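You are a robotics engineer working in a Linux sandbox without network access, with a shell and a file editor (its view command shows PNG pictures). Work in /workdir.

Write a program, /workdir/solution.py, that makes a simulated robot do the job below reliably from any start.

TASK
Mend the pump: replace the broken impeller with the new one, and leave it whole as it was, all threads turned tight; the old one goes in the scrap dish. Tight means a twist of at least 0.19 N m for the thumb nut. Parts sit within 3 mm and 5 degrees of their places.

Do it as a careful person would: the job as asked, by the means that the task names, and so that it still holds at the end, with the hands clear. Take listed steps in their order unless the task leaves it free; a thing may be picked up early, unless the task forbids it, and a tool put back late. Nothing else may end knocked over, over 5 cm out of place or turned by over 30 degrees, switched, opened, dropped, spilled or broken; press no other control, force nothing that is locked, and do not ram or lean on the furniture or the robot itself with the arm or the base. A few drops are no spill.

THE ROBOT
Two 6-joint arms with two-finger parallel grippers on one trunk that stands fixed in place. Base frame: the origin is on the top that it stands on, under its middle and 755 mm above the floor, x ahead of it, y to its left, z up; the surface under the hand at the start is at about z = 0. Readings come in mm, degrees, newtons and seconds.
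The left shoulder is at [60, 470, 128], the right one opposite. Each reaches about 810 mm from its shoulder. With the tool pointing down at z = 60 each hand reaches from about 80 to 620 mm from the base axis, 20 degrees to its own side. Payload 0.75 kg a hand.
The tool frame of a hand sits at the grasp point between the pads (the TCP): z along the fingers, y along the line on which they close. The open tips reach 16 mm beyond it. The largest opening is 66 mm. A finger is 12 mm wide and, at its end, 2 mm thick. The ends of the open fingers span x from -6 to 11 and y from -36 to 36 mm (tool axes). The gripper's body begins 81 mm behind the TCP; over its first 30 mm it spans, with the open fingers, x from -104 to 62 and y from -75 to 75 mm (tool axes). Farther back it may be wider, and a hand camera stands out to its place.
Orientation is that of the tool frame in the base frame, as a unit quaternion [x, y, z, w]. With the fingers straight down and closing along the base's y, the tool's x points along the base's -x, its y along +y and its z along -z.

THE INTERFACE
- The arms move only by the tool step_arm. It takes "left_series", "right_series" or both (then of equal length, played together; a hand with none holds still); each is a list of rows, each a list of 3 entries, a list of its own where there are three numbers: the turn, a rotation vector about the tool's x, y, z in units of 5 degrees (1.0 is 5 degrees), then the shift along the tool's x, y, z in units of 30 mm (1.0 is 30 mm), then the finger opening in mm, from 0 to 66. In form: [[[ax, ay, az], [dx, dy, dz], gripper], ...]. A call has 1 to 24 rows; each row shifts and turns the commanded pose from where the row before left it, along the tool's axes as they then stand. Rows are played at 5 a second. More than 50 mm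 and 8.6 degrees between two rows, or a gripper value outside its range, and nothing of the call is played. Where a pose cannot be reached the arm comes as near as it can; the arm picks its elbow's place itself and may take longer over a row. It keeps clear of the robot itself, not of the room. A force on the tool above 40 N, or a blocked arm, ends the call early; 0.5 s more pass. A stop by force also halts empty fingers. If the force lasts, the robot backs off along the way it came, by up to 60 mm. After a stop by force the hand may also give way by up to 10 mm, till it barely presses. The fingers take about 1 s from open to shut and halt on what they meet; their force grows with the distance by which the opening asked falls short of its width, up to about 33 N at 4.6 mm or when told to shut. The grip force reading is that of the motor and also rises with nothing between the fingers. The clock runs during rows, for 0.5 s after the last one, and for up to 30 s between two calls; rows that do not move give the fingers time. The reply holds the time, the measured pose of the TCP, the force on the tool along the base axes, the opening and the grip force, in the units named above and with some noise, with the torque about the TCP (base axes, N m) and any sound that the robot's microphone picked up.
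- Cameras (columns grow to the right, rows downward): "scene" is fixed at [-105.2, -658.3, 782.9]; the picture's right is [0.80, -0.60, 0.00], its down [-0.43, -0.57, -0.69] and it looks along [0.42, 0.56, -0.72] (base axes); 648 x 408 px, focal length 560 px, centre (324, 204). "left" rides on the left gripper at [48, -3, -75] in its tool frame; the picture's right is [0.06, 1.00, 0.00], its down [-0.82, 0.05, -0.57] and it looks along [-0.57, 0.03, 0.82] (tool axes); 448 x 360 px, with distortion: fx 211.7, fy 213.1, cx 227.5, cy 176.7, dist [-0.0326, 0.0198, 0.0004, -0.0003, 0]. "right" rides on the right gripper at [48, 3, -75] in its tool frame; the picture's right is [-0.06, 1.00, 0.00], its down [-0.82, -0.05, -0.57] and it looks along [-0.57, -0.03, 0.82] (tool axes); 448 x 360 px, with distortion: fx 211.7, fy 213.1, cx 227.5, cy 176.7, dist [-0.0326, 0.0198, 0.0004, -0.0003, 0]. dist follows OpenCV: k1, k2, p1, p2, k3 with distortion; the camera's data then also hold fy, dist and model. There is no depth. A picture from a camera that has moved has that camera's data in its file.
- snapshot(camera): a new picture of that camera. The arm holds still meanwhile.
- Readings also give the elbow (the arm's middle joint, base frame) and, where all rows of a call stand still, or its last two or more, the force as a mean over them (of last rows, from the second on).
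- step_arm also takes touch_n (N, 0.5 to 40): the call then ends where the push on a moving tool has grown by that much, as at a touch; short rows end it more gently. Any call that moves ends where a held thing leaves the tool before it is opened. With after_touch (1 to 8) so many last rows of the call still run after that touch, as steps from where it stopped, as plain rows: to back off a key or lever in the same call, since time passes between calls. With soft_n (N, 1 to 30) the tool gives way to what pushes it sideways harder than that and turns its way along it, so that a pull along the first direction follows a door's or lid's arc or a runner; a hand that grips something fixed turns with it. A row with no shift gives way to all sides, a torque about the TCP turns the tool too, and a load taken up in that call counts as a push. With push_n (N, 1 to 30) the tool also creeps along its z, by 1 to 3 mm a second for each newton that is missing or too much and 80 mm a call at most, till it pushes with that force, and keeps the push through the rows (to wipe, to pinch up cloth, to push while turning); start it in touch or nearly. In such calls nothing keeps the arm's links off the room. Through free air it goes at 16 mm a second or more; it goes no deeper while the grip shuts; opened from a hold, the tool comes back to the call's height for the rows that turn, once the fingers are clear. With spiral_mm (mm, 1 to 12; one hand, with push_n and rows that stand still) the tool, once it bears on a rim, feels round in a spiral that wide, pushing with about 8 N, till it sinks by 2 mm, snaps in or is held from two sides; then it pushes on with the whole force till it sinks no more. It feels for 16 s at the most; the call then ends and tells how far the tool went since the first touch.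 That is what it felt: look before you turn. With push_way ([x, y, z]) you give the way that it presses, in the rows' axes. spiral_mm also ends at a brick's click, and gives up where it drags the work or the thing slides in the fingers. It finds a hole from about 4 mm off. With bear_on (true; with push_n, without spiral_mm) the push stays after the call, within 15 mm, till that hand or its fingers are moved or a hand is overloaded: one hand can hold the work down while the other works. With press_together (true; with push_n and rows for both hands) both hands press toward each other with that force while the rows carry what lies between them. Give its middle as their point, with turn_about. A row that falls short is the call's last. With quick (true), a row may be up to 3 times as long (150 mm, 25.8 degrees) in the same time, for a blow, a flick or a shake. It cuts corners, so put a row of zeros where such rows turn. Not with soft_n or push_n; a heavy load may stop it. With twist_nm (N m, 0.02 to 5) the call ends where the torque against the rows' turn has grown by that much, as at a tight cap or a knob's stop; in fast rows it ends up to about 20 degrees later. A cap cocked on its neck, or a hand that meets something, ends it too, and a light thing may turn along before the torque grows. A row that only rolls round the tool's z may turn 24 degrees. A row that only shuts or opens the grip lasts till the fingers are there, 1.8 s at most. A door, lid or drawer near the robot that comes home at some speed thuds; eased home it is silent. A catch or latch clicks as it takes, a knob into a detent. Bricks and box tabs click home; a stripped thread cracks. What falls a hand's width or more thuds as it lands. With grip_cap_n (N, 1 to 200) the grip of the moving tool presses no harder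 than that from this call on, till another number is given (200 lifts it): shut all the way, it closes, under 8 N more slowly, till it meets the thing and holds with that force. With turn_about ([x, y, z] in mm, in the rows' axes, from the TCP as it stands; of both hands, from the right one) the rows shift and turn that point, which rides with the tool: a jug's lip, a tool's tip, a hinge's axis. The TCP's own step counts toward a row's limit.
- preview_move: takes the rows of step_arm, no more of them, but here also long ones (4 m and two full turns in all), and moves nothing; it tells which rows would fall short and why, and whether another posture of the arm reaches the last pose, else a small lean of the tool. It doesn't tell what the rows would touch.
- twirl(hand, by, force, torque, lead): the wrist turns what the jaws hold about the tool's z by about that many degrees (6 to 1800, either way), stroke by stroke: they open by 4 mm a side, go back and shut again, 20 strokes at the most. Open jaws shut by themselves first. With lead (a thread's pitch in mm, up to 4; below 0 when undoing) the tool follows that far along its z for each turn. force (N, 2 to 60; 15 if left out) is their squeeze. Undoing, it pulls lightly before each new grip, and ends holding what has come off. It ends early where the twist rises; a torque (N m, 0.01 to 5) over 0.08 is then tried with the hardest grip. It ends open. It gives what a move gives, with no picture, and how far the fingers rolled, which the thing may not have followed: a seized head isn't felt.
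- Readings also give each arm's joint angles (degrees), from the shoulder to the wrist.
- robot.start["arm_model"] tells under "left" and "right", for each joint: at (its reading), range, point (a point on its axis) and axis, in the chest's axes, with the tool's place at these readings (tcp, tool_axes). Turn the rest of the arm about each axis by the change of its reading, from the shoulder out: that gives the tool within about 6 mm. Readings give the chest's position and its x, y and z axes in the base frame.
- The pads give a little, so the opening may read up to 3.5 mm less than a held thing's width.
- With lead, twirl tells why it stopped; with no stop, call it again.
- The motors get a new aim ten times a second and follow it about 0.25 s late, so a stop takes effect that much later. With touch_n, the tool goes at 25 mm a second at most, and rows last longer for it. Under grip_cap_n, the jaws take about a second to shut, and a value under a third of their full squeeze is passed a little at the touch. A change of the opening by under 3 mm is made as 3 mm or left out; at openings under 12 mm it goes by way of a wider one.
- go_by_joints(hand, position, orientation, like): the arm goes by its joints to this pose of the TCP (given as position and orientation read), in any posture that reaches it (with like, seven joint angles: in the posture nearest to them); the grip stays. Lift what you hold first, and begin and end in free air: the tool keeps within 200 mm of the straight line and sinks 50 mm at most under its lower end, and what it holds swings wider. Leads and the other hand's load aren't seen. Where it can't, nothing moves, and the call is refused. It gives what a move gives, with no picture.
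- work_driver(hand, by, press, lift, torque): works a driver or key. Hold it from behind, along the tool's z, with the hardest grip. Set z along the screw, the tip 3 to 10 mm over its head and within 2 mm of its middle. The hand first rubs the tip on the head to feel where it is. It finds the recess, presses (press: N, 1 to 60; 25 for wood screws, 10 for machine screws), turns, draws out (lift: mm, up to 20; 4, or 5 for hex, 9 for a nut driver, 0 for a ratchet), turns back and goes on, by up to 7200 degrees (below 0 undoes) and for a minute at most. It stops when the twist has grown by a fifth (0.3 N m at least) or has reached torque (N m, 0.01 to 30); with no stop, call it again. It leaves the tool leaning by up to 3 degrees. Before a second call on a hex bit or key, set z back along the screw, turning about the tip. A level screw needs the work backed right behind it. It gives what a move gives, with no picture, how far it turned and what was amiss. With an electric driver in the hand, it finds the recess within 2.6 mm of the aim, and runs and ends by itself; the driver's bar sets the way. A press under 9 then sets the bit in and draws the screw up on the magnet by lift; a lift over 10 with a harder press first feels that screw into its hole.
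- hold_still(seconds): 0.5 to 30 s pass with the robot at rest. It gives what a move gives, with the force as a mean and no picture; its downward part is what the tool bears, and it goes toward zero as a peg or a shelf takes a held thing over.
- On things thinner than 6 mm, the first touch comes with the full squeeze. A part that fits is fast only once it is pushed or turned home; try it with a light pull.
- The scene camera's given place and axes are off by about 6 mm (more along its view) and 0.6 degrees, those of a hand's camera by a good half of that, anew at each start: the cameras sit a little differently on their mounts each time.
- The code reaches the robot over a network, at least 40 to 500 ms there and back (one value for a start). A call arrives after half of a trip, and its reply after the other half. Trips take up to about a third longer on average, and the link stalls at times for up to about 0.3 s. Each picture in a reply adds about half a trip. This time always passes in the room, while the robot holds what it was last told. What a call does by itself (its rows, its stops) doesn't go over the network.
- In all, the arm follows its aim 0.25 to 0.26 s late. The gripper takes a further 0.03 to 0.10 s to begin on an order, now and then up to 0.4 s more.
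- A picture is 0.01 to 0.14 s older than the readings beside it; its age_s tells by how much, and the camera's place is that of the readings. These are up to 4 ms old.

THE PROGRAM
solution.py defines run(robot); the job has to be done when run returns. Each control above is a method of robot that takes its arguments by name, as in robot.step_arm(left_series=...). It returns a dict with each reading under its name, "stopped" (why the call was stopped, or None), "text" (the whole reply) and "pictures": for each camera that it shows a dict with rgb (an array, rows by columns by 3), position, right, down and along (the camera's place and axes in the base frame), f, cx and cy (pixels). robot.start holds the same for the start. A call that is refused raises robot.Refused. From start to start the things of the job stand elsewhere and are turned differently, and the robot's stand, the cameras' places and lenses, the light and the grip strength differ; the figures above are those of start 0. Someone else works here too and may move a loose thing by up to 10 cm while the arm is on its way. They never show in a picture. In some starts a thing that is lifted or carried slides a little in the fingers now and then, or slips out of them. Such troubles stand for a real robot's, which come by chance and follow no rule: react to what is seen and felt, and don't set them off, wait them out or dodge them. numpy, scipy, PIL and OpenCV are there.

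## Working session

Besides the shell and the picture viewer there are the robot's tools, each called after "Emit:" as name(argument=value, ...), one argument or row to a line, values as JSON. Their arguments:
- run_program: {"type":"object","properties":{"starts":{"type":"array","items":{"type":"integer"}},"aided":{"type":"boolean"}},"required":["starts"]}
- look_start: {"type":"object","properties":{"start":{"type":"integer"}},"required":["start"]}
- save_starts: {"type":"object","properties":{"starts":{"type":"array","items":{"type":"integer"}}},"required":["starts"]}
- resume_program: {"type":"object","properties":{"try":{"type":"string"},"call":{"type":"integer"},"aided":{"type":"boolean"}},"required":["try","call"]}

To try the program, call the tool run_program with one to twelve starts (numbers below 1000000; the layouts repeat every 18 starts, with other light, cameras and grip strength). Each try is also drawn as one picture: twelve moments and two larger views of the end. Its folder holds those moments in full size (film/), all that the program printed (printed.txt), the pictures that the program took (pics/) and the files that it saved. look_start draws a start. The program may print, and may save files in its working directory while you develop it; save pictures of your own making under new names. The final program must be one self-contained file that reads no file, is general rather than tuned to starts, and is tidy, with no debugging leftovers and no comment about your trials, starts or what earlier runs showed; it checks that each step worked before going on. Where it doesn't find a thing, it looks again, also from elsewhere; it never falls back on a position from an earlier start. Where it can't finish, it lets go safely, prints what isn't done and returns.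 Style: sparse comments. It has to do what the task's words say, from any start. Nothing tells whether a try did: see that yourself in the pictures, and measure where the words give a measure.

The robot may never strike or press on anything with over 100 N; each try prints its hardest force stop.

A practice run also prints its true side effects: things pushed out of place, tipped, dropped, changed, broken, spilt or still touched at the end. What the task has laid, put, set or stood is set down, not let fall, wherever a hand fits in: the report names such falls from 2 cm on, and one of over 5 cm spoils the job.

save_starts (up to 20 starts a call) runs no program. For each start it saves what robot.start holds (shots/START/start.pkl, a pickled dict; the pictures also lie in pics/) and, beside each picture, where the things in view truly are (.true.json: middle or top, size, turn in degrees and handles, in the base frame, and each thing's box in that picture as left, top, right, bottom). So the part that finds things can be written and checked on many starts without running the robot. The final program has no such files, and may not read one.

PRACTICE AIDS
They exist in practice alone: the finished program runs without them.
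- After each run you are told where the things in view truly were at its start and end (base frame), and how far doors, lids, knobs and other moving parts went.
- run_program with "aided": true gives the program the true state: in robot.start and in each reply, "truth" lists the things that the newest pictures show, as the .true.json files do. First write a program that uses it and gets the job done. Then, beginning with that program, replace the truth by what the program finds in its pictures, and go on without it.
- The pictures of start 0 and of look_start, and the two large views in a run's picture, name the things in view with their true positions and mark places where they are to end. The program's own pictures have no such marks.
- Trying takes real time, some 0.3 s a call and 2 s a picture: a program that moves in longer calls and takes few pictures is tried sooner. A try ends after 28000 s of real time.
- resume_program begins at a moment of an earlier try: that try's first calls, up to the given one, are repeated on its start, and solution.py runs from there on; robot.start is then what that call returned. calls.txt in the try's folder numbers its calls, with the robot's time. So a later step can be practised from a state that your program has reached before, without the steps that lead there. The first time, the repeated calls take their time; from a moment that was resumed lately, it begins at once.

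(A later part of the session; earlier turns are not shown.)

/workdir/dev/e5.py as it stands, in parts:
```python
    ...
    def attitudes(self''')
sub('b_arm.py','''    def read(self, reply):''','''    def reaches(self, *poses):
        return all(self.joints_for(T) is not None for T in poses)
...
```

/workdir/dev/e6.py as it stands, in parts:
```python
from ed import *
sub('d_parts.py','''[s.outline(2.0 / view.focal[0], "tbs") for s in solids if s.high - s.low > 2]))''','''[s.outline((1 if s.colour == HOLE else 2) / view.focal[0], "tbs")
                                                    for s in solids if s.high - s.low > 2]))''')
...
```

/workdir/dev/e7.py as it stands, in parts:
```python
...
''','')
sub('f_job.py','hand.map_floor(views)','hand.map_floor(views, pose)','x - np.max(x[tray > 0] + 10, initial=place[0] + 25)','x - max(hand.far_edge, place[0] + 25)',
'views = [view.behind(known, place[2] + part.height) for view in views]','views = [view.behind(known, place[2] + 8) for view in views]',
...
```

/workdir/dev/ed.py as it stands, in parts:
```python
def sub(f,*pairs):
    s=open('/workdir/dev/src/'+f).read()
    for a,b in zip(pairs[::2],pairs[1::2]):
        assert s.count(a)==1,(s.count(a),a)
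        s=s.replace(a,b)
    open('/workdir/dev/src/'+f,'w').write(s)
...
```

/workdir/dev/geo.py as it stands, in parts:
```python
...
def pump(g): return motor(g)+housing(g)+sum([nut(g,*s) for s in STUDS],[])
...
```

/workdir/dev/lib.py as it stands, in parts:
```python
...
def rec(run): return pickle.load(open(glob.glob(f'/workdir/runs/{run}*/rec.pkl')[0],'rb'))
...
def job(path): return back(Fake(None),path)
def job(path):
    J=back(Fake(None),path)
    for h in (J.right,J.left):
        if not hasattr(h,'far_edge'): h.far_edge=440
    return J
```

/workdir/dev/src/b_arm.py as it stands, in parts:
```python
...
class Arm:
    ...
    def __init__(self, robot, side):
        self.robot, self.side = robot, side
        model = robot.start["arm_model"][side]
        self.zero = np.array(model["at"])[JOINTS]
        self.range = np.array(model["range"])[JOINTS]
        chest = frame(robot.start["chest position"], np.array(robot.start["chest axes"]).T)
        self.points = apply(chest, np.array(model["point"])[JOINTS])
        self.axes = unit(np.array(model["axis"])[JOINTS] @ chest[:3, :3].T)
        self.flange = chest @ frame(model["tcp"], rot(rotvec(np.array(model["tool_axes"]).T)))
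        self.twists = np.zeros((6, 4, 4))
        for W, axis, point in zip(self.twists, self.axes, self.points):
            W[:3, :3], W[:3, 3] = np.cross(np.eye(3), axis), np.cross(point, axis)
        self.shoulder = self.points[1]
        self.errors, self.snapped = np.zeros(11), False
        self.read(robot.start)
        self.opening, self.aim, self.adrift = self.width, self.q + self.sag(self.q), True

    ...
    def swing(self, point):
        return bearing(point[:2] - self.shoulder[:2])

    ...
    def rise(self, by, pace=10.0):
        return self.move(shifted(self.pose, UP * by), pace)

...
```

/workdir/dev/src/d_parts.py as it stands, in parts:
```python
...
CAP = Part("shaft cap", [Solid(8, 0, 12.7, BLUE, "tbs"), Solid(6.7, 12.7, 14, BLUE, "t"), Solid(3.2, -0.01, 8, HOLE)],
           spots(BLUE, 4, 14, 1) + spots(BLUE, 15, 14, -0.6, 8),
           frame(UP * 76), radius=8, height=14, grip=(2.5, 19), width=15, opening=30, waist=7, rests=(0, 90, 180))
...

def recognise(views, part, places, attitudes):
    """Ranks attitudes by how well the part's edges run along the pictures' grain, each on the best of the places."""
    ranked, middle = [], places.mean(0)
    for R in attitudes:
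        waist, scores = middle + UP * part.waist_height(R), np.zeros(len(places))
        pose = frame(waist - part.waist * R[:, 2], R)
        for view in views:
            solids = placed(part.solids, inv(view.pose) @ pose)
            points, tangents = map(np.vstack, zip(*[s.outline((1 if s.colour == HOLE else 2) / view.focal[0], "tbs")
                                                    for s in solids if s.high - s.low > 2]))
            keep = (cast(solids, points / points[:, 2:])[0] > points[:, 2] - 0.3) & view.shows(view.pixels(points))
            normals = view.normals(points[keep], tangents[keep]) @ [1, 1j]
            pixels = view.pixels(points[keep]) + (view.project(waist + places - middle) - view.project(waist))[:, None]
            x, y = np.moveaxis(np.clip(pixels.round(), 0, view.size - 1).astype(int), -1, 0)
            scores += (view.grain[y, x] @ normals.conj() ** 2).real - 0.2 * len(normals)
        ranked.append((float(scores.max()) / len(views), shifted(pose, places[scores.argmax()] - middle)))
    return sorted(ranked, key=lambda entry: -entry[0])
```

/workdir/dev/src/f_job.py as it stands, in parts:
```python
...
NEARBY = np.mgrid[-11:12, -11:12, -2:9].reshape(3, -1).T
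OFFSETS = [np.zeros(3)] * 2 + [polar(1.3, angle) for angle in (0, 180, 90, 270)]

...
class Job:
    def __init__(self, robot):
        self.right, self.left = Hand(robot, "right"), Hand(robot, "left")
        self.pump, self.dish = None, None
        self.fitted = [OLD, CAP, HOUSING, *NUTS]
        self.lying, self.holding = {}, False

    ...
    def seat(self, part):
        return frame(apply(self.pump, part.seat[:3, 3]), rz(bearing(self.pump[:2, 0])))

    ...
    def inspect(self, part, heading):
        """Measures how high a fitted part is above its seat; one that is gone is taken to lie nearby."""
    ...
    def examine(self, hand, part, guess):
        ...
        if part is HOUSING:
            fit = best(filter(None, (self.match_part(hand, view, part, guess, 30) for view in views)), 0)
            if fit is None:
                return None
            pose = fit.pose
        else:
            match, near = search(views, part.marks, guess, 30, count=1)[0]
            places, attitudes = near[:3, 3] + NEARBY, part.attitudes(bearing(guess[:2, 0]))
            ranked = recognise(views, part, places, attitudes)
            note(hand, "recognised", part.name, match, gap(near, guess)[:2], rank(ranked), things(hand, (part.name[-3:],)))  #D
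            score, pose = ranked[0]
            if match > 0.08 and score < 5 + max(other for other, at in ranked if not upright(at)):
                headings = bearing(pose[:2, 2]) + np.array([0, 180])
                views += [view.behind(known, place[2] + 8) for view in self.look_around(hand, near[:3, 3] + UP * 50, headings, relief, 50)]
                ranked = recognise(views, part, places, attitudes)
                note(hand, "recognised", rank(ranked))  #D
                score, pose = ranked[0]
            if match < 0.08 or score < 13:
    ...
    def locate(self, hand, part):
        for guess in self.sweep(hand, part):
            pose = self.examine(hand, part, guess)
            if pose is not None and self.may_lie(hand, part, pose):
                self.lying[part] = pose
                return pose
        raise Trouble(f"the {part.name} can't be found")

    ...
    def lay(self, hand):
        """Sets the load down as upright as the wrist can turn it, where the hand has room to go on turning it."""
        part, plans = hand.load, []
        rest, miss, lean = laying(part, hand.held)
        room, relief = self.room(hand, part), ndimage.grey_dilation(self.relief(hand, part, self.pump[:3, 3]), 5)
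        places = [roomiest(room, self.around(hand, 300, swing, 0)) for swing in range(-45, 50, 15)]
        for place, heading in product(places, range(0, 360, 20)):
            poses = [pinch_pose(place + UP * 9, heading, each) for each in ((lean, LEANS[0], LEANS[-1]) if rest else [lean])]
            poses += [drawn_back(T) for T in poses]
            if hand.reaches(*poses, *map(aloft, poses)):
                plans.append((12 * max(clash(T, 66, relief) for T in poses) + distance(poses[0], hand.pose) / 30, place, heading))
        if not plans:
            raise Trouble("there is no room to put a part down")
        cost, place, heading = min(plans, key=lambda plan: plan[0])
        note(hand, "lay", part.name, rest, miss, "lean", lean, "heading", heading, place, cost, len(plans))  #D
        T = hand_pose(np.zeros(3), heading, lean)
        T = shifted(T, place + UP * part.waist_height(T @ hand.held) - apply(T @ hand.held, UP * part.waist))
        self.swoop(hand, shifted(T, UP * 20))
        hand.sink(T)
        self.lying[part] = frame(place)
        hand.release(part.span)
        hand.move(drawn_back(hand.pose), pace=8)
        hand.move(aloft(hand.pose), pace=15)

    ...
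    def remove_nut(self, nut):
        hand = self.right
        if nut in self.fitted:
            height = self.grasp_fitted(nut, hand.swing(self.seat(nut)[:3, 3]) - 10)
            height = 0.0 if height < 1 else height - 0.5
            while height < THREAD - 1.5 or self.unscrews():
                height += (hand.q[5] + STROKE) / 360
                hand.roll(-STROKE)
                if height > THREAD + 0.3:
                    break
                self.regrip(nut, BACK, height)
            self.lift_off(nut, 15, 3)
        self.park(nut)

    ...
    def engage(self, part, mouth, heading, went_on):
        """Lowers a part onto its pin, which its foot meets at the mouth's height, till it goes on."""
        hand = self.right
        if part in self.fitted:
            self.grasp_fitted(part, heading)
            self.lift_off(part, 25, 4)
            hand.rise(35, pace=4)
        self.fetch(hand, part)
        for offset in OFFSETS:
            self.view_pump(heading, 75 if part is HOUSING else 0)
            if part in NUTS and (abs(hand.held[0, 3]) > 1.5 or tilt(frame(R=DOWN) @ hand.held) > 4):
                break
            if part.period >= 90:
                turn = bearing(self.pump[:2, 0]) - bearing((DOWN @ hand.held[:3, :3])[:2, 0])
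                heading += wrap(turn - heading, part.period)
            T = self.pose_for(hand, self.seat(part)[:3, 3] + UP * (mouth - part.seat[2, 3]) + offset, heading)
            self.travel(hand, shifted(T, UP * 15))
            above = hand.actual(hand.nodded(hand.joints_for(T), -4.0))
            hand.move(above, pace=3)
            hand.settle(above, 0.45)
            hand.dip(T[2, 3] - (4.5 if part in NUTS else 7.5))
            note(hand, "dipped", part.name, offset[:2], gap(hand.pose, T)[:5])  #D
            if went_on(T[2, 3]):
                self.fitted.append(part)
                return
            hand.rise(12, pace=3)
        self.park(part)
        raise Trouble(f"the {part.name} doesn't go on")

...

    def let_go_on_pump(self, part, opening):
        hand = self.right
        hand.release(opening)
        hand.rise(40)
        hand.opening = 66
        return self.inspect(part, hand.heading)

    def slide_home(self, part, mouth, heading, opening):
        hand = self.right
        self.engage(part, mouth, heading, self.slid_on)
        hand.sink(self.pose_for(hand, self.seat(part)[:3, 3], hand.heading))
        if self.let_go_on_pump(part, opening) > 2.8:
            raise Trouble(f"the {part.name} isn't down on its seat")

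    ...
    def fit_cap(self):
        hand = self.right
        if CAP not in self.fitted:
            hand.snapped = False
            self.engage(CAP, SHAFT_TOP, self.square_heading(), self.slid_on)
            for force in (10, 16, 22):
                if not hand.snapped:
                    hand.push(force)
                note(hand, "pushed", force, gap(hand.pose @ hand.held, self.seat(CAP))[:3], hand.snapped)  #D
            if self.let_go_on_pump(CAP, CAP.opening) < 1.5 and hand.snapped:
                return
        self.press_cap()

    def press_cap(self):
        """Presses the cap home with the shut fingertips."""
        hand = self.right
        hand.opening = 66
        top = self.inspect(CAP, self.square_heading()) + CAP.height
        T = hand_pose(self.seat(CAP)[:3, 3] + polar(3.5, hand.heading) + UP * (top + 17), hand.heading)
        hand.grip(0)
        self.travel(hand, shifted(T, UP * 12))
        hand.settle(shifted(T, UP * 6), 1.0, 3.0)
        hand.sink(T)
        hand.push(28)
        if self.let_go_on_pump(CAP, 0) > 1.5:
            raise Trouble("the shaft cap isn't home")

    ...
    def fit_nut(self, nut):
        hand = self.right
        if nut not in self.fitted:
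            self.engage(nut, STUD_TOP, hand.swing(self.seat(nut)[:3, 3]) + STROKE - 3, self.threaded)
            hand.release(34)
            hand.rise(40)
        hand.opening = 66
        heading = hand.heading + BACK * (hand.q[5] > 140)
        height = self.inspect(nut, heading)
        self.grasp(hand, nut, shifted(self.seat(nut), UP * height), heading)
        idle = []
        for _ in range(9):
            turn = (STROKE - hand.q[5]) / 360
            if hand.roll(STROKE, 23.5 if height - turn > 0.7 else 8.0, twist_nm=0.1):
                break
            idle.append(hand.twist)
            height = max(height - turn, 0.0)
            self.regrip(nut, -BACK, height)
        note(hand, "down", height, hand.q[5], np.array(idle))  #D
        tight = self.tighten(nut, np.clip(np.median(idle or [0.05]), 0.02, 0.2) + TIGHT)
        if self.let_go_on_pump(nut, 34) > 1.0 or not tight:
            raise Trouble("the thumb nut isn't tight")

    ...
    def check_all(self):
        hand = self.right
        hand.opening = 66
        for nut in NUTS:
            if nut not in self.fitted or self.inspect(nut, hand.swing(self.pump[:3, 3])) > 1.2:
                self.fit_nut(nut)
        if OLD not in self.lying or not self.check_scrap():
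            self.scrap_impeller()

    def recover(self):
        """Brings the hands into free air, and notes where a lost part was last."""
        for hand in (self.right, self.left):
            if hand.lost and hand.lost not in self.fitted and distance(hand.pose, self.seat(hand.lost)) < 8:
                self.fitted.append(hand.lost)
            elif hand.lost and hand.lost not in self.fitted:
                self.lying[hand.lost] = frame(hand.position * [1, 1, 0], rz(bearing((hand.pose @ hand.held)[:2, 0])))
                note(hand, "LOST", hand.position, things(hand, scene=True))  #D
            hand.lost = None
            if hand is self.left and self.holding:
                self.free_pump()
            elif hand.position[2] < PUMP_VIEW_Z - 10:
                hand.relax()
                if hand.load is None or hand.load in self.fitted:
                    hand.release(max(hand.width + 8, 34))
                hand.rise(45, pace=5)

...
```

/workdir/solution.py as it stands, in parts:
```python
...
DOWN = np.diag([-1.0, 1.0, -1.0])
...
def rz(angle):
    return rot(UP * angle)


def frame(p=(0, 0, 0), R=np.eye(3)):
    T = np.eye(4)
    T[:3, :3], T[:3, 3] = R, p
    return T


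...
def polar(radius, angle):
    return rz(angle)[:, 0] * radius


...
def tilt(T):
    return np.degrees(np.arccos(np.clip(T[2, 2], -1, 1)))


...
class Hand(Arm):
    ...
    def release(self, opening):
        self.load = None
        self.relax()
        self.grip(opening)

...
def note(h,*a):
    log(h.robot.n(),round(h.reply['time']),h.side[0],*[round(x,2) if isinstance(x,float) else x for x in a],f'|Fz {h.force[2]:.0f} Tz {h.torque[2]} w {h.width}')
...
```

```bash
cd /workdir/dev; cp -r src src_e7; cat > e8.py <<'E'
from ed import *
sub('b_arm.py','self.opening, self.aim, self.adrift = self.width, self.q','self.opening, self.aim, self.adrift = 66, self.q')
sub('d_parts.py','''def recognise(views, part, places, attitudes):
    """Ranks attitudes by how well the part's edges run along the pictures' grain, each on the best of the places."""''',
'''def recognise(views, part, places, attitudes, axis=np.zeros(3)):
    """Ranks attitudes by how well the part's edges run along the pictures' grain, and by a likely axis."""''',
'ranked.append((float(scores.max()) / len(views), shifted','ranked.append((float(scores.max()) / len(views) + 7 * (R[:, 2] @ axis > 0.8), shifted')
sub('f_job.py',
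'OFFSETS = [np.zeros(3)] * 2 + [polar(1.3, angle) for angle in (0, 180, 90, 270)]',
'OFFSETS = [np.zeros(3)] + [polar(1.2, angle) for angle in (0, 180, 60, 240, 120, 300)] + [np.zeros(3)]',
'self.lying, self.holding = {}, False','self.lying, self.laid, self.holding = {}, np.zeros(3), False',
'''            ranked = recognise(views, part, places, attitudes)
            note(hand, "recognised", part.name''','''            ranked = recognise(views, part, places, attitudes, self.laid)
            note(hand, "recognised", part.name''',
'''                ranked = recognise(views, part, places, attitudes)
''','''                ranked = recognise(views, part, places, attitudes, self.laid)
''',
'''                self.lying[part] = pose
                return pose''','''                self.lying[part], self.laid = pose, np.zeros(3)
                return pose''',
'''        self.lying[part] = frame(place)
        hand.release(part.span)''','''        self.lying[part], self.laid = frame(place), (hand.pose @ hand.held)[:3, 2]
        hand.release(part.span)''',
'height = 0.0 if height < 1 else height - 0.5','height = max(height - 1.5, 0.0)',
'abs(hand.held[0, 3]) > 1.5 or tilt(frame(R=DOWN) @ hand.held) > 4','abs(hand.held[0, 3]) > 3 or tilt(frame(R=DOWN) @ hand.held) > 5',
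'(mouth - part.seat[2, 3]) + offset, heading)','(mouth - part.seat[2, 3]) + rz(heading) @ offset, heading)',
'''    def let_go_on_pump(self, part, opening):
        hand = self.right
        hand.release(opening)
        hand.rise(40)
        hand.opening = 66
        return self.inspect(part, hand.heading)
''','''    def let_go_on_pump(self, opening):
        hand = self.right
        hand.release(opening)
        hand.rise(40)
        hand.opening = 66

    def is_home(self, part, within):
        """Whether a part is down on its seat; in doubt, a look from the other side cancels the parallax."""
        heading = self.right.heading
        height = self.inspect(part, heading)
        return height < within or height + self.inspect(part, heading + 180) < 2 * within
''',
'''        if self.let_go_on_pump(part, opening) > 2.8:
''','''        self.let_go_on_pump(opening)
        if not self.is_home(part, 2.8):
''',
'''            if self.let_go_on_pump(CAP, CAP.opening) < 1.5 and hand.snapped:
''','''            self.let_go_on_pump(CAP.opening)
            if self.is_home(CAP, 1.5) and hand.snapped:
''',
'''        if self.let_go_on_pump(CAP, 0) > 1.5:
''','''        self.let_go_on_pump(0)
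        if not self.is_home(CAP, 1.5):
''',
'''        if self.let_go_on_pump(nut, 34) > 1.0 or not tight:
''','''        self.let_go_on_pump(34)
        if not (tight and self.is_home(nut, 1.4)):
''',
'if nut not in self.fitted or self.inspect(nut, hand.swing(self.pump[:3, 3])) > 1.2:','if nut not in self.fitted or not self.is_home(nut, 1.6):',
'hand.release(max(hand.width + 8, 34))','hand.release(np.clip(hand.width + 8, 34, 66))')
E
python3 e8.py && ./mk.sh; grep -c . ../solution.py
```

```text
1586
```

Emit:
run_program(
  starts=[100,101,102,103,104,105,106,107,108,109,110,111],
  aided=true,
)

```text
start 100: the program ran to its end; ended at 1303 s after 775 calls; force stops 1, the hardest at 40 N; side effects: none; picture: runs/023_start100/film.png
truly, at the start (base frame, mm): drain pump motor middle [334.0, -107.0, 52.0], turned -80.0 degrees; new impeller middle [243.0, 151.0, 16.0], turned 32.0 degrees; pump housing middle [332.0, -108.0, 90.0], turned -80.0 degrees; thumb nut middle [385.0, -98.0, 104.0], turned -80.0 degrees; thumb nut middle [304.0, -65.0, 104.0], turned -80.0 degrees; thumb nut middle [320.0, -157.0, 104.0], turned -80.0 degrees; pump scrap top [196.0, -339.0, 4.0], turned -71.0 degrees; pump spares tray middle [275.0, 150.0, 8.0], turned -90.0 degrees; drain pump leaflet middle [545.0, -100.0, 133.0], turned -90.0 degrees; scrap dish middle [196.0, -339.0, 15.0], turned -71.0 degrees; large fountain tier middle [10.0, -140.0, 16.0], turned -81.0 degrees; juice jug middle [585.0, 260.0, 65.0], turned 0.0 degrees; sparkling water jug middle [585.0, -460.0, 65.0], turned 0.0 degrees
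truly, at the end (base frame, mm): drain pump motor middle [339.0, -111.0, 52.0], turned -79.0 degrees; new impeller middle [338.0, -111.0, 66.0], turned -76.0 degrees; pump housing middle [337.0, -112.0, 90.0], turned -79.0 degrees; shaft cap middle [339.0, -111.0, 83.0], turned 3.0 degrees; thumb nut middle [390.0, -101.0, 104.0], turned 47.0 degrees; thumb nut middle [308.0, -69.0, 104.0], turned 55.0 degrees; thumb nut middle [326.0, -162.0, 104.0], turned -25.0 degrees; broken impeller middle [199.0, -336.0, 14.0], turned -91.0 degrees; pump scrap top [196.0, -339.0, 4.0], turned -71.0 degrees; sparkling water jug middle [585.0, -460.0, 65.0], turned 0.0 degrees; scrap dish middle [196.0, -339.0, 15.0], turned -71.0 degrees; juice jug middle [585.0, 260.0, 65.0], turned 0.0 degrees; pump spares tray middle [275.0, 150.0, 8.0], turned -90.0 degrees

start 101: the program ran to its end; ended at 1399 s after 865 calls; force stops 0; side effects: none; picture: runs/023_start101/film.png
truly, at the start (base frame, mm): drain pump motor middle [375.0, -140.0, 52.0], turned -66.0 degrees; new impeller middle [286.0, 102.0, 16.0], turned -36.0 degrees; pump housing middle [373.0, -141.0, 90.0], turned -66.0 degrees; thumb nut middle [422.0, -119.0, 104.0], turned -66.0 degrees; thumb nut middle [336.0, -105.0, 104.0], turned -66.0 degrees; thumb nut middle [373.0, -192.0, 104.0], turned -66.0 degrees; pump scrap top [227.0, -334.0, 4.0], turned -92.0 degrees; scrap dish middle [227.0, -334.0, 15.0], turned -92.0 degrees; sparkling water jug middle [635.0, -460.0, 65.0], turned 0.0 degrees
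truly, at the end (base frame, mm): drain pump motor middle [379.0, -153.0, 52.0], turned -61.0 degrees; new impeller middle [379.0, -153.0, 66.0], turned -152.0 degrees; pump housing middle [377.0, -154.0, 90.0], turned -61.0 degrees; thumb nut middle [424.0, -128.0, 104.0], turned 39.0 degrees; thumb nut middle [337.0, -122.0, 104.0], turned 51.0 degrees; thumb nut middle [382.0, -205.0, 104.0], turned 131.0 degrees; broken impeller middle [229.0, -331.0, 14.0], turned -96.0 degrees; pump scrap top [227.0, -334.0, 4.0], turned -92.0 degrees; scrap dish middle [227.0, -334.0, 15.0], turned -92.0 degrees; sparkling water jug middle [635.0, -460.0, 65.0], turned 0.0 degrees; juice jug middle [635.0, 260.0, 65.0], turned 0.0 degrees; pump spares tray middle [325.0, 150.0, 8.0], turned -90.0 degrees
Trouble: the thumb nut doesn't come off

start 102: the program ran to its end; ended at 2106 s after 1087 calls; force stops 0; side effects: none; picture: runs/023_start102/film.png
truly, at the start (base frame, mm): drain pump motor middle [336.0, -141.0, 52.0], turned -58.0 degrees; new impeller middle [233.0, 132.0, 16.0], turned -14.0 degrees; pump housing middle [334.0, -142.0, 90.0], turned -58.0 degrees; thumb nut middle [380.0, -113.0, 104.0], turned -58.0 degrees; thumb nut middle [292.0, -113.0, 104.0], turned -58.0 degrees; thumb nut middle [342.0, -192.0, 104.0], turned -58.0 degrees; pump scrap top [210.0, -331.0, 4.0], turned -98.0 degrees; scrap dish middle [210.0, -331.0, 15.0], turned -98.0 degrees; sparkling water jug middle [585.0, -460.0, 65.0], turned 0.0 degrees; drain pump leaflet middle [545.0, -100.0, 133.0], turned -90.0 degrees; juice jug middle [585.0, 260.0, 65.0], turned 0.0 degrees
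truly, at the end (base frame, mm): drain pump motor middle [327.0, -145.0, 52.0], turned -57.0 degrees; new impeller middle [327.0, -145.0, 66.0], turned -56.0 degrees; pump housing middle [326.0, -146.0, 90.0], turned -56.0 degrees; shaft cap middle [327.0, -145.0, 83.0], turned 42.0 degrees; thumb nut middle [370.0, -116.0, 104.0], turned 46.0 degrees; thumb nut middle [283.0, -118.0, 104.0], turned 55.0 degrees; thumb nut middle [335.0, -196.0, 104.0], turned 41.0 degrees; broken impeller middle [212.0, -330.0, 14.0], turned -95.0 degrees; pump scrap top [210.0, -331.0, 4.0], turned -98.0 degrees; sparkling water jug middle [585.0, -460.0, 65.0], turned 0.0 degrees; scrap dish middle [210.0, -331.0, 15.0], turned -98.0 degrees; juice jug middle [585.0, 260.0, 65.0], turned 0.0 degrees; pump spares tray middle [275.0, 150.0, 8.0], turned -90.0 degrees
Trouble: the thumb nut slipped out
Trouble: the thumb nut slipped out
Trouble: the thumb nut doesn't go on

start 103: the program ran to its end; ended at 1645 s after 828 calls; force stops 0; side effects: none; picture: runs/023_start103/film.png
truly, at the start (base frame, mm): drain pump motor middle [276.0, -110.0, 52.0], turned -126.0 degrees; new impeller middle [275.0, 110.0, 16.0], turned -90.0 degrees; pump housing middle [275.0, -109.0, 90.0], turned -126.0 degrees; thumb nut middle [318.0, -141.0, 104.0], turned -126.0 degrees; thumb nut middle [286.0, -59.0, 104.0], turned -126.0 degrees; thumb nut middle [231.0, -135.0, 104.0], turned -126.0 degrees; pump scrap top [245.0, -338.0, 4.0], turned -88.0 degrees; scrap dish middle [245.0, -338.0, 15.0], turned -88.0 degrees; sparkling water jug middle [635.0, -460.0, 65.0], turned 0.0 degrees; juice jug middle [635.0, 260.0, 65.0], turned 0.0 degrees; pump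 spares tray middle [325.0, 150.0, 8.0], turned -90.0 degrees
truly, at the end (base frame, mm): drain pump motor middle [271.0, -117.0, 52.0], turned -127.0 degrees; new impeller middle [271.0, -117.0, 66.0], turned -38.0 degrees; pump housing middle [270.0, -116.0, 90.0], turned -127.0 degrees; thumb nut middle [312.0, -149.0, 104.0], turned 1.0 degrees; thumb nut middle [282.0, -67.0, 104.0], turned 14.0 degrees; thumb nut middle [225.0, -141.0, 104.0], turned 12.0 degrees; broken impeller middle [243.0, -337.0, 14.0], turned 170.0 degrees; pump scrap top [245.0, -338.0, 4.0], turned -88.0 degrees; scrap dish middle [245.0, -338.0, 15.0], turned -88.0 degrees; sparkling water jug middle [635.0, -460.0, 65.0], turned 0.0 degrees; pump spares tray middle [325.0, 150.0, 8.0], turned -90.0 degrees; juice jug middle [635.0, 260.0, 65.0], turned 0.0 degrees
Trouble: the thumb nut slipped out

start 104: the program ran to its end; ended at 885 s after 506 calls; force stops 0; side effects: none; picture: runs/023_start104/film.png
truly, at the start (base frame, mm): drain pump motor middle [360.0, -105.0, 52.0], turned -60.0 degrees; new impeller middle [285.0, 119.0, 16.0], turned -143.0 degrees; pump housing middle [359.0, -106.0, 90.0], turned -60.0 degrees; thumb nut middle [406.0, -80.0, 104.0], turned -60.0 degrees; thumb nut middle [318.0, -75.0, 104.0], turned -60.0 degrees; thumb nut middle [364.0, -157.0, 104.0], turned -60.0 degrees; pump scrap top [234.0, -347.0, 4.0], turned -62.0 degrees; scrap dish middle [234.0, -347.0, 15.0], turned -62.0 degrees; juice jug middle [635.0, 260.0, 65.0], turned 0.0 degrees; drain pump leaflet middle [595.0, -100.0, 133.0], turned -90.0 degrees; sparkling water jug middle [635.0, -460.0, 65.0], turned 0.0 degrees; large fountain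 tier middle [60.0, -140.0, 16.0], turned -81.0 degrees; pump spares tray middle [325.0, 150.0, 8.0], turned -90.0 degrees
truly, at the end (base frame, mm): drain pump motor middle [362.0, -106.0, 52.0], turned -60.0 degrees; new impeller middle [362.0, -106.0, 66.0], turned 120.0 degrees; pump housing middle [404.0, -530.0, 34.0], turned -120.0 degrees; shaft cap middle [208.0, -454.0, 7.0], turned -1.0 degrees; thumb nut middle [367.0, -301.0, 8.0], turned -61.0 degrees; thumb nut middle [381.0, -364.0, 8.0], turned -69.0 degrees; thumb nut middle [352.0, -417.0, 8.0], turned -78.0 degrees; broken impeller middle [235.0, -346.0, 14.0], turned -100.0 degrees; pump scrap top [234.0, -347.0, 4.0], turned -62.0 degrees; scrap dish middle [234.0, -347.0, 15.0], turned -62.0 degrees; sparkling water jug middle [635.0, -460.0, 65.0], turned 0.0 degrees; juice jug middle [635.0, 260.0, 65.0], turned 0.0 degrees; pump spares tray middle [325.0, 150.0, 8.0], turned -90.0 degrees
Trouble: the shaft cap couldn't be gripped
Trouble: the right arm was stopped on its way
Trouble: the right arm was stopped on its way
Trouble: the right arm was stopped on its way

start 105: the program ran to its end; ended at 1437 s after 790 calls; force stops 0; side effects: none; picture: runs/023_start105/film.png
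truly, at the start (base frame, mm): drain pump motor middle [380.0, -104.0, 52.0], turned -111.0 degrees; new impeller middle [275.0, 110.0, 16.0], turned -90.0 degrees; pump housing middle [378.0, -103.0, 90.0], turned -111.0 degrees; thumb nut middle [428.0, -123.0, 104.0], turned -111.0 degrees; thumb nut middle [376.0, -52.0, 104.0], turned -111.0 degrees; thumb nut middle [342.0, -140.0, 104.0], turned -111.0 degrees; pump scrap top [252.0, -309.0, 4.0], turned -56.0 degrees; pump spares tray middle [325.0, 150.0, 8.0], turned -90.0 degrees; scrap dish middle [252.0, -309.0, 15.0], turned -56.0 degrees; drain pump leaflet middle [595.0, -100.0, 133.0], turned -90.0 degrees; large fountain tier middle [60.0, -140.0, 16.0], turned -81.0 degrees; juice jug middle [635.0, 260.0, 65.0], turned 0.0 degrees
truly, at the end (base frame, mm): drain pump motor middle [382.0, -117.0, 52.0], turned -111.0 degrees; new impeller middle [382.0, -117.0, 66.0], turned 159.0 degrees; pump housing middle [380.0, -117.0, 90.0], turned -111.0 degrees; thumb nut middle [430.0, -136.0, 104.0], turned -6.0 degrees; thumb nut middle [379.0, -66.0, 104.0], turned 8.0 degrees; thumb nut middle [344.0, -153.0, 104.0], turned 0.0 degrees; broken impeller middle [255.0, -307.0, 14.0], turned -96.0 degrees; pump scrap top [252.0, -309.0, 4.0], turned -56.0 degrees; scrap dish middle [252.0, -309.0, 15.0], turned -56.0 degrees; sparkling water jug middle [635.0, -460.0, 65.0], turned 0.0 degrees; juice jug middle [635.0, 260.0, 65.0], turned 0.0 degrees; pump spares tray middle [325.0, 150.0, 8.0], turned -90.0 degrees

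start 106: the program ran to its end; ended at 1516 s after 782 calls; force stops 0; side effects: none; picture: runs/023_start106/film.png
truly, at the start (base frame, mm): drain pump motor middle [328.0, -117.0, 52.0], turned -61.0 degrees; new impeller middle [246.0, 131.0, 16.0], turned 95.0 degrees; pump housing middle [326.0, -118.0, 90.0], turned -61.0 degrees; thumb nut middle [373.0, -92.0, 104.0], turned -61.0 degrees; thumb nut middle [286.0, -86.0, 104.0], turned -61.0 degrees; thumb nut middle [332.0, -169.0, 104.0], turned -61.0 degrees; pump scrap top [209.0, -344.0, 4.0], turned -51.0 degrees; juice jug middle [585.0, 260.0, 65.0], turned 0.0 degrees; sparkling water jug middle [585.0, -460.0, 65.0], turned 0.0 degrees; scrap dish middle [209.0, -344.0, 15.0], turned -51.0 degrees; pump spares tray middle [271.0, 137.0, 8.0], turned -89.0 degrees
truly, at the end (base frame, mm): drain pump motor middle [321.0, -119.0, 52.0], turned -61.0 degrees; new impeller middle [321.0, -119.0, 66.0], turned 30.0 degrees; pump housing middle [320.0, -120.0, 90.0], turned -61.0 degrees; thumb nut middle [366.0, -94.0, 104.0], turned 52.0 degrees; thumb nut middle [279.0, -89.0, 104.0], turned 59.0 degrees; thumb nut middle [325.0, -171.0, 104.0], turned 45.0 degrees; broken impeller middle [209.0, -344.0, 14.0], turned -97.0 degrees; pump scrap top [209.0, -344.0, 4.0], turned -51.0 degrees; sparkling water jug middle [585.0, -460.0, 65.0], turned 0.0 degrees; scrap dish middle [209.0, -344.0, 15.0], turned -51.0 degrees; juice jug middle [585.0, 260.0, 65.0], turned 0.0 degrees; pump spares tray middle [271.0, 137.0, 8.0], turned -89.0 degrees

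start 107: the program ran to its end; ended at 1583 s after 785 calls; force stops 0; side effects: none; picture: runs/023_start107/film.png
truly, at the start (base frame, mm): drain pump motor middle [338.0, -140.0, 52.0], turned -119.0 degrees; new impeller middle [309.0, 132.0, 16.0], turned 74.0 degrees; pump housing middle [336.0, -139.0, 90.0], turned -119.0 degrees; thumb nut middle [383.0, -165.0, 104.0], turned -119.0 degrees; thumb nut middle [341.0, -88.0, 104.0], turned -119.0 degrees; thumb nut middle [296.0, -170.0, 104.0], turned -119.0 degrees; pump scrap top [277.0, -325.0, 4.0], turned -88.0 degrees; scrap dish middle [277.0, -325.0, 15.0], turned -88.0 degrees; juice jug middle [635.0, 260.0, 65.0], turned 0.0 degrees; sparkling water jug middle [635.0, -460.0, 65.0], turned 0.0 degrees; pump spares tray middle [325.0, 150.0, 8.0], turned -90.0 degrees
truly, at the end (base frame, mm): drain pump motor middle [329.0, -146.0, 52.0], turned -126.0 degrees; new impeller middle [329.0, -146.0, 66.0], turned -127.0 degrees; pump housing middle [328.0, -145.0, 90.0], turned -126.0 degrees; thumb nut middle [371.0, -177.0, 104.0], turned -12.0 degrees; thumb nut middle [339.0, -95.0, 104.0], turned 5.0 degrees; thumb nut middle [283.0, -171.0, 104.0], turned 3.0 degrees; broken impeller middle [279.0, -324.0, 14.0], turned -102.0 degrees; pump scrap top [277.0, -325.0, 4.0], turned -88.0 degrees; scrap dish middle [277.0, -325.0, 15.0], turned -88.0 degrees; sparkling water jug middle [635.0, -460.0, 65.0], turned 0.0 degrees; juice jug middle [635.0, 260.0, 65.0], turned 0.0 degrees; pump spares tray middle [325.0, 150.0, 8.0], turned -90.0 degrees

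start 108: the program ran to its end; ended at 1919 s after 994 calls; force stops 0; side effects: none; picture: runs/023_start108/film.png
truly, at the start (base frame, mm): drain pump motor middle [229.0, -112.0, 52.0], turned -79.0 degrees; new impeller middle [304.0, 140.0, 16.0], turned 155.0 degrees; pump housing middle [227.0, -112.0, 90.0], turned -79.0 degrees; thumb nut middle [280.0, -102.0, 104.0], turned -79.0 degrees; thumb nut middle [199.0, -69.0, 104.0], turned -79.0 degrees; thumb nut middle [216.0, -162.0, 104.0], turned -79.0 degrees; pump scrap top [252.0, -356.0, 4.0], turned -69.0 degrees; juice jug middle [635.0, 260.0, 65.0], turned 0.0 degrees; scrap dish middle [252.0, -356.0, 15.0], turned -69.0 degrees; pump spares tray middle [325.0, 150.0, 8.0], turned -90.0 degrees; sparkling water jug middle [635.0, -460.0, 65.0], turned 0.0 degrees
truly, at the end (base frame, mm): drain pump motor middle [236.0, -119.0, 52.0], turned -79.0 degrees; new impeller middle [236.0, -120.0, 66.0], turned 12.0 degrees; pump housing middle [234.0, -120.0, 90.0], turned -80.0 degrees; shaft cap middle [236.0, -119.0, 83.0], turned 12.0 degrees; thumb nut middle [287.0, -110.0, 104.0], turned 47.0 degrees; thumb nut middle [206.0, -77.0, 104.0], turned -20.0 degrees; thumb nut middle [223.0, -170.0, 104.0], turned 64.0 degrees; broken impeller middle [255.0, -356.0, 14.0], turned -105.0 degrees; pump scrap top [252.0, -356.0, 4.0], turned -69.0 degrees; scrap dish middle [252.0, -356.0, 15.0], turned -69.0 degrees; sparkling water jug middle [635.0, -460.0, 65.0], turned 0.0 degrees; juice jug middle [635.0, 260.0, 65.0], turned 0.0 degrees; pump spares tray middle [325.0, 150.0, 8.0], turned -90.0 degrees
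Trouble: the thumb nut slipped out
Trouble: the thumb nut slipped out

start 109: the program ran to its end; ended at 1523 s after 790 calls; force stops 0; side effects: none; picture: runs/023_start109/film.png
truly, at the start (base frame, mm): drain pump motor middle [355.0, -94.0, 52.0], turned -84.0 degrees; new impeller middle [292.0, 149.0, 16.0], turned -147.0 degrees; pump housing middle [353.0, -94.0, 90.0], turned -84.0 degrees; thumb nut middle [407.0, -89.0, 104.0], turned -84.0 degrees; thumb nut middle [329.0, -49.0, 104.0], turned -84.0 degrees; thumb nut middle [338.0, -143.0, 104.0], turned -84.0 degrees; pump scrap top [243.0, -304.0, 4.0], turned -100.0 degrees; juice jug middle [635.0, 260.0, 65.0], turned 0.0 degrees; scrap dish middle [243.0, -304.0, 15.0], turned -100.0 degrees; pump spares tray middle [325.0, 150.0, 8.0], turned -90.0 degrees; large fountain tier middle [60.0, -140.0, 16.0], turned -81.0 degrees
truly, at the end (base frame, mm): drain pump motor middle [354.0, -97.0, 52.0], turned -83.0 degrees; new impeller middle [354.0, -97.0, 66.0], turned 96.0 degrees; pump housing middle [352.0, -97.0, 90.0], turned -83.0 degrees; shaft cap middle [354.0, -97.0, 83.0], turned -3.0 degrees; thumb nut middle [406.0, -91.0, 104.0], turned 52.0 degrees; thumb nut middle [327.0, -53.0, 104.0], turned 61.0 degrees; thumb nut middle [338.0, -146.0, 104.0], turned 51.0 degrees; broken impeller middle [244.0, -302.0, 14.0], turned -91.0 degrees; pump scrap top [243.0, -304.0, 4.0], turned -100.0 degrees; scrap dish middle [243.0, -304.0, 15.0], turned -100.0 degrees; sparkling water jug middle [635.0, -460.0, 65.0], turned 0.0 degrees; juice jug middle [635.0, 260.0, 65.0], turned 0.0 degrees; pump spares tray middle [325.0, 150.0, 8.0], turned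 -90.0 degrees

start 110: the program ran to its end; ended at 1421 s after 785 calls; force stops 0; side effects: none; picture: runs/023_start110/film.png
truly, at the start (base frame, mm): drain pump motor middle [299.0, -128.0, 52.0], turned -105.0 degrees; new impeller middle [275.0, 110.0, 16.0], turned -90.0 degrees; pump housing middle [297.0, -128.0, 90.0], turned -105.0 degrees; thumb nut middle [349.0, -142.0, 104.0], turned -105.0 degrees; thumb nut middle [290.0, -77.0, 104.0], turned -105.0 degrees; thumb nut middle [265.0, -168.0, 104.0], turned -105.0 degrees; pump scrap top [242.0, -351.0, 4.0], turned -87.0 degrees; juice jug middle [635.0, 260.0, 65.0], turned 0.0 degrees; scrap dish middle [242.0, -351.0, 15.0], turned -87.0 degrees; pump spares tray middle [325.0, 150.0, 8.0], turned -90.0 degrees; sparkling water jug middle [635.0, -460.0, 65.0], turned 0.0 degrees
truly, at the end (base frame, mm): drain pump motor middle [294.0, -133.0, 52.0], turned -105.0 degrees; new impeller middle [294.0, -133.0, 66.0], turned 164.0 degrees; pump housing middle [292.0, -132.0, 90.0], turned -106.0 degrees; thumb nut middle [344.0, -147.0, 104.0], turned 3.0 degrees; thumb nut middle [285.0, -81.0, 104.0], turned 13.0 degrees; thumb nut middle [260.0, -172.0, 104.0], turned 7.0 degrees; broken impeller middle [243.0, -354.0, 14.0], turned -105.0 degrees; pump scrap top [242.0, -351.0, 4.0], turned -87.0 degrees; scrap dish middle [242.0, -351.0, 15.0], turned -87.0 degrees; sparkling water jug middle [635.0, -460.0, 65.0], turned 0.0 degrees; juice jug middle [635.0, 260.0, 65.0], turned 0.0 degrees; pump spares tray middle [325.0, 150.0, 8.0], turned -90.0 degrees
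Trouble: the housing slipped out

start 111: the program ran to its end; ended at 1295 s after 769 calls; force stops 0; side effects: none; picture: runs/023_start111/film.png
truly, at the start (base frame, mm): drain pump motor middle [226.0, -130.0, 52.0], turned -94.0 degrees; new impeller middle [294.0, 134.0, 16.0], turned -9.0 degrees; pump housing middle [224.0, -130.0, 90.0], turned -94.0 degrees; thumb nut middle [278.0, -134.0, 104.0], turned -94.0 degrees; thumb nut middle [208.0, -82.0, 104.0], turned -94.0 degrees; thumb nut middle [201.0, -176.0, 104.0], turned -94.0 degrees; pump scrap top [268.0, -354.0, 4.0], turned -111.0 degrees; scrap dish middle [268.0, -354.0, 15.0], turned -111.0 degrees; sparkling water jug middle [635.0, -460.0, 65.0], turned 0.0 degrees; juice jug middle [635.0, 260.0, 65.0], turned 0.0 degrees; pump spares tray middle [325.0, 150.0, 8.0], turned -90.0 degrees; drain pump leaflet middle [595.0, -100.0, 133.0], turned -90.0 degrees
truly, at the end (base frame, mm): drain pump motor middle [230.0, -136.0, 52.0], turned -94.0 degrees; new impeller middle [230.0, -136.0, 66.0], turned -94.0 degrees; pump housing middle [228.0, -136.0, 90.0], turned -94.0 degrees; thumb nut middle [282.0, -140.0, 104.0], turned 9.0 degrees; thumb nut middle [211.0, -88.0, 104.0], turned 21.0 degrees; thumb nut middle [204.0, -182.0, 104.0], turned 16.0 degrees; broken impeller middle [267.0, -355.0, 14.0], turned -106.0 degrees; pump scrap top [268.0, -354.0, 4.0], turned -111.0 degrees; scrap dish middle [268.0, -354.0, 15.0], turned -111.0 degrees; sparkling water jug middle [635.0, -460.0, 65.0], turned 0.0 degrees; juice jug middle [635.0, 260.0, 65.0], turned 0.0 degrees; pump spares tray middle [325.0, 150.0, 8.0], turned -90.0 degrees
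```

```bash
cd /workdir; for r in runs/023_*; do echo "$r: $(grep -E 'DONE|GAVE UP' $r/log.txt | tr '\n' ' ') $(grep -c 'started.*False' $r/log.txt) missed; $(grep -E 'TROUBLE|LOST' $r/log.txt | cut -d'|' -f1 | cut -c1-70 | tr '\n' ';')"; done; sed -n '/CHECKPOINT 10 /,$p' runs/023_start104/log.txt | cut -c1-220
```

```text
runs/023_start100: DONE  0 missed; 
runs/023_start101: DONE  1 missed; 278 438 r TROUBLE the thumb nut doesn't come off ;
runs/023_start102: DONE  1 missed; 196 356 r TROUBLE the thumb nut slipped out ;197 356 r LOST [303.69 -128.86 163.59] mot 335 -141 52 -57 0; imp 233 ;721 1400 r TROUBLE the thumb nut slipped out ;722 1400 r LOST [387.11 -367.3 78.68] mot 334 -142 52 -58 0; imp 335 -;866 1706 r TROUBLE the thumb nut doesn't go on ;
runs/023_start103: DONE  3 missed; 778 1556 r TROUBLE the thumb nut slipped out ;
runs/023_start104: GAVE UP fit the shaft cap  0 missed; 431 736 r TROUBLE the shaft cap couldn't be gripped ;453 783 r TROUBLE the right arm was stopped on its way ;476 827 r TROUBLE the right arm was stopped on its way ;498 872 r TROUBLE the right arm was stopped on its way ;
runs/023_start105: DONE  0 missed; 
runs/023_start106: DONE  0 missed; 
runs/023_start107: DONE  0 missed; 
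runs/023_start108: DONE  0 missed; 196 355 r TROUBLE the thumb nut slipped out ;197 355 r LOST [277.12 -190.76 160.51] ;796 1503 r TROUBLE the thumb nut slipped out ;797 1503 r LOST [371.54 -418.34 71.81] mot 236 -115 52 -80 0; imp 236 ;
runs/023_start109: DONE  0 missed; 
runs/023_start110: DONE  0 missed; 283 507 r TROUBLE the housing slipped out ;
runs/023_start111: DONE  1 missed; 
=== CHECKPOINT 10 call 416 time 708.6 fit the shaft cap
423 723 r recognised shaft cap 0.95 [-2. 2.] 39:0/-19 30:180/161 26:90/-75 at [294.7 -464.7 1.] cap 300 -467 7 7 0 |Fz 6 Tz -0.05 w 66.0
423 723 r found shaft cap 80 0.93 [0.52 -0.28 -1.73 0.23] [295.22 -465.03 -0.72] |Fz 6 Tz -0.05 w 66.0
429 733 r take shaft cap [3.1 0.56 18.91] |Fz 2 Tz -0.09 w 0.0
431 736 r TROUBLE the shaft cap couldn't be gripped |Fz -10 Tz -0.02 w 29.9
440 751 r recognised shaft cap 0.0 [-30 -30.] -8:90/90 -9:90/150 -9:90/30 at [256.2 -510 6.3] |Fz 7 Tz -0.02 w 66.0
448 769 r sweep 0.49 [203. -452. 0.] |Fz -6 Tz -0.07 w 66.0
453 783 r TROUBLE the right arm was stopped on its way |Fz 2 Tz -0.03 w 66.0
463 796 r recognised shaft cap 0.0 [-30 -30.] -8:90/90 -9:0/-18 -9:90/150 at [258.2 -509. 6.3] |Fz 7 Tz -0.04 w 66.0
471 814 r sweep 0.49 [203. -452. 0.] |Fz -5 Tz -0.03 w 66.0
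476 827 r TROUBLE the right arm was stopped on its way |Fz 0 Tz -0.07 w 66.0
485 841 r recognised shaft cap 0.0 [-30 -30.] -8:90/90 -9:90/30 -9:0/-18 at [257.2 -511. 6.3] |Fz 7 Tz -0.01 w 66.0
493 859 r sweep 0.50 [203. -452. 0.] |Fz -6 Tz -0.02 w 66.0
498 872 r TROUBLE the right arm was stopped on its way |Fz -1 Tz -0.03 w 66.0
GAVE UP fit the shaft cap
tally [23 8 4 2 0 0 1]
```

View /workdir/runs/023_start104/film.png

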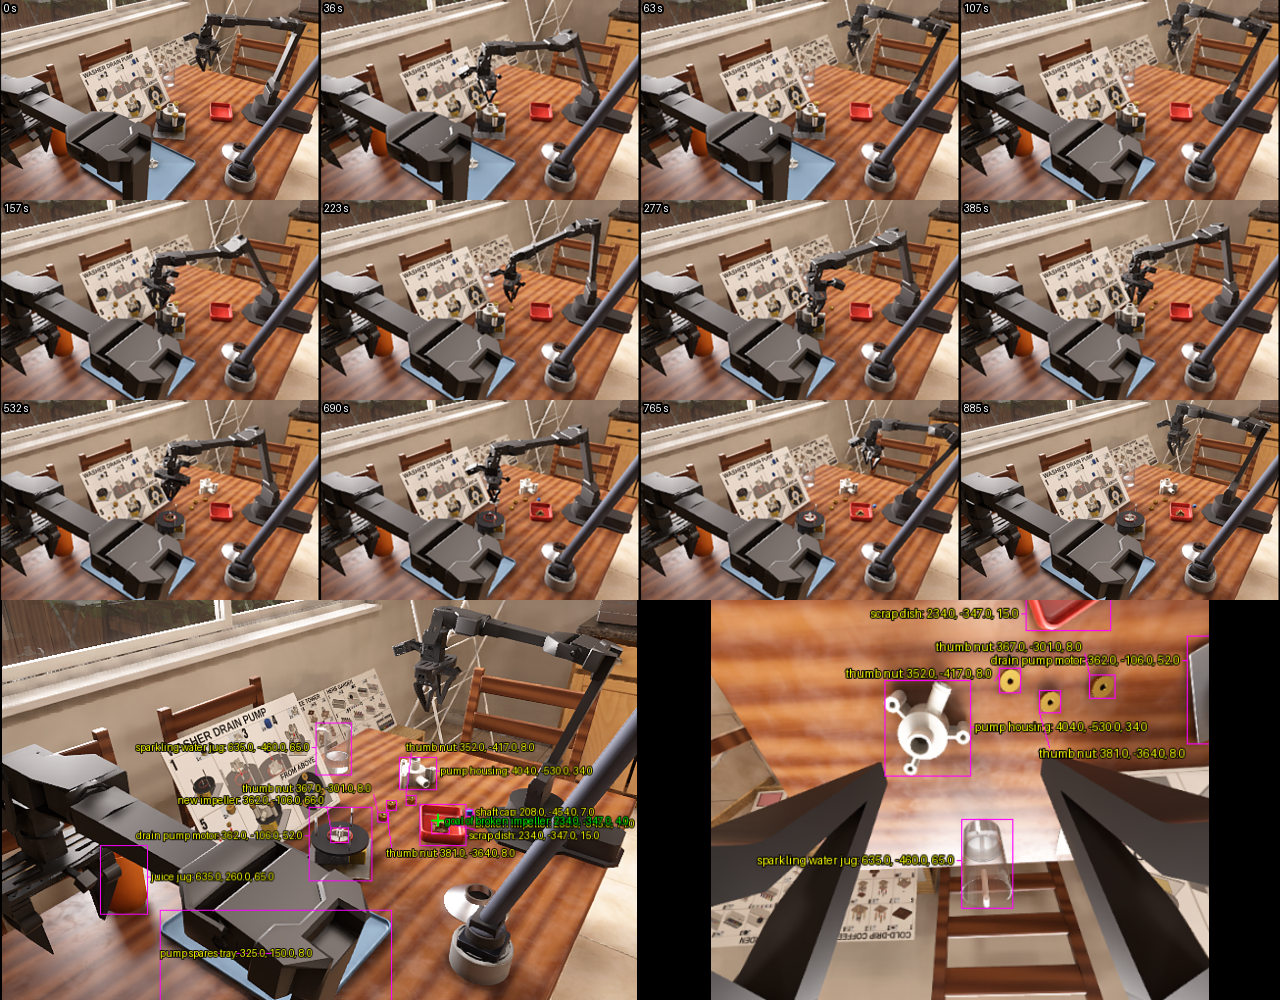

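```bash
cd /workdir/dev; cat > t47.py <<'E'
from lib import *
L=rec('023_start104')
for i in range(448,456):
    n,kw,r=L[i]
    if 'right_position' in r: print(i,n,len(kw.get('right_series',[])),np.array(r['right_position']),np.array(r['right_joint angles']),' | '.join(l for l in r['text'].split('\n') if l and not l.startswith(('left_','right_','chest','time')))[:420])
    else: print(i,n)
J=job('023_start104/10'); h=J.right; print(h.range, h.shoulder)
E
python3 t47.py
```

```text
448 snapshot
449 step_arm 24 [ 243.2 -462.6  108.7] [  2.7 -30.7   0.  141.8  -0.4  67.2  37.1] right joints allow a turn about the tool's z of: [130.0, -210.0]
450 step_arm 11 [ 214.5 -454.5   74.6] [  6.1 -33.8   0.  150.8  -0.2  61.4 101.7] right hand out of reach, approached as far as the arm can: row 10 (row 10: the arm would meet the robot's body; short by 5.0 mm and 7.0 degrees) | right joints allow a turn about the tool's z of: [0.0, 0.0]
451 snapshot
452 go_by_joints 0 [ 214.3 -454.5   74.3] [  6.1 -33.8   0.  150.9  -0.2  61.4 101.8] 
453 step_arm 15 [ 214.3 -454.4   74.4] [  6.2 -33.8   0.  150.9  -0.3  61.4  94.5] right hand out of reach, approached as far as the arm can: row 2 (row 2: the arm would meet the robot's body; short by 1.0 mm and 7.0 degrees) | right joints allow a turn about the tool's z of: [10.0, 0.0]
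454 step_arm 12 [ 213.  -454.6   74.2] [  6.1 -33.8   0.  150.9  -0.3  61.7 109.8] right hand out of reach, approached as far as the arm can: row 3 (row 3: the arm would meet the robot's body; short by 1.0 mm and 7.0 degrees) | right joints allow a turn about the tool's z of: [60.0, -10.0]
455 step_arm 2 [ 213.1 -455.    74.3] [  5.9 -33.9   0.  150.9  -0.3  61.7 109.9] right hand out of reach, approached as far as the arm can: row 1 (row 1: the arm would meet the robot's body; short by 1.0 mm and 8.0 degrees) | right joints allow a turn about the tool's z of: [60.0, -10.0]
[[-175.  175.]
 [-104.   70.]
 [   2.  178.]
 [-175.  175.]
 [-105.  126.]
 [-175.  175.]] [  60.19 -469.98  128.1 ]
```

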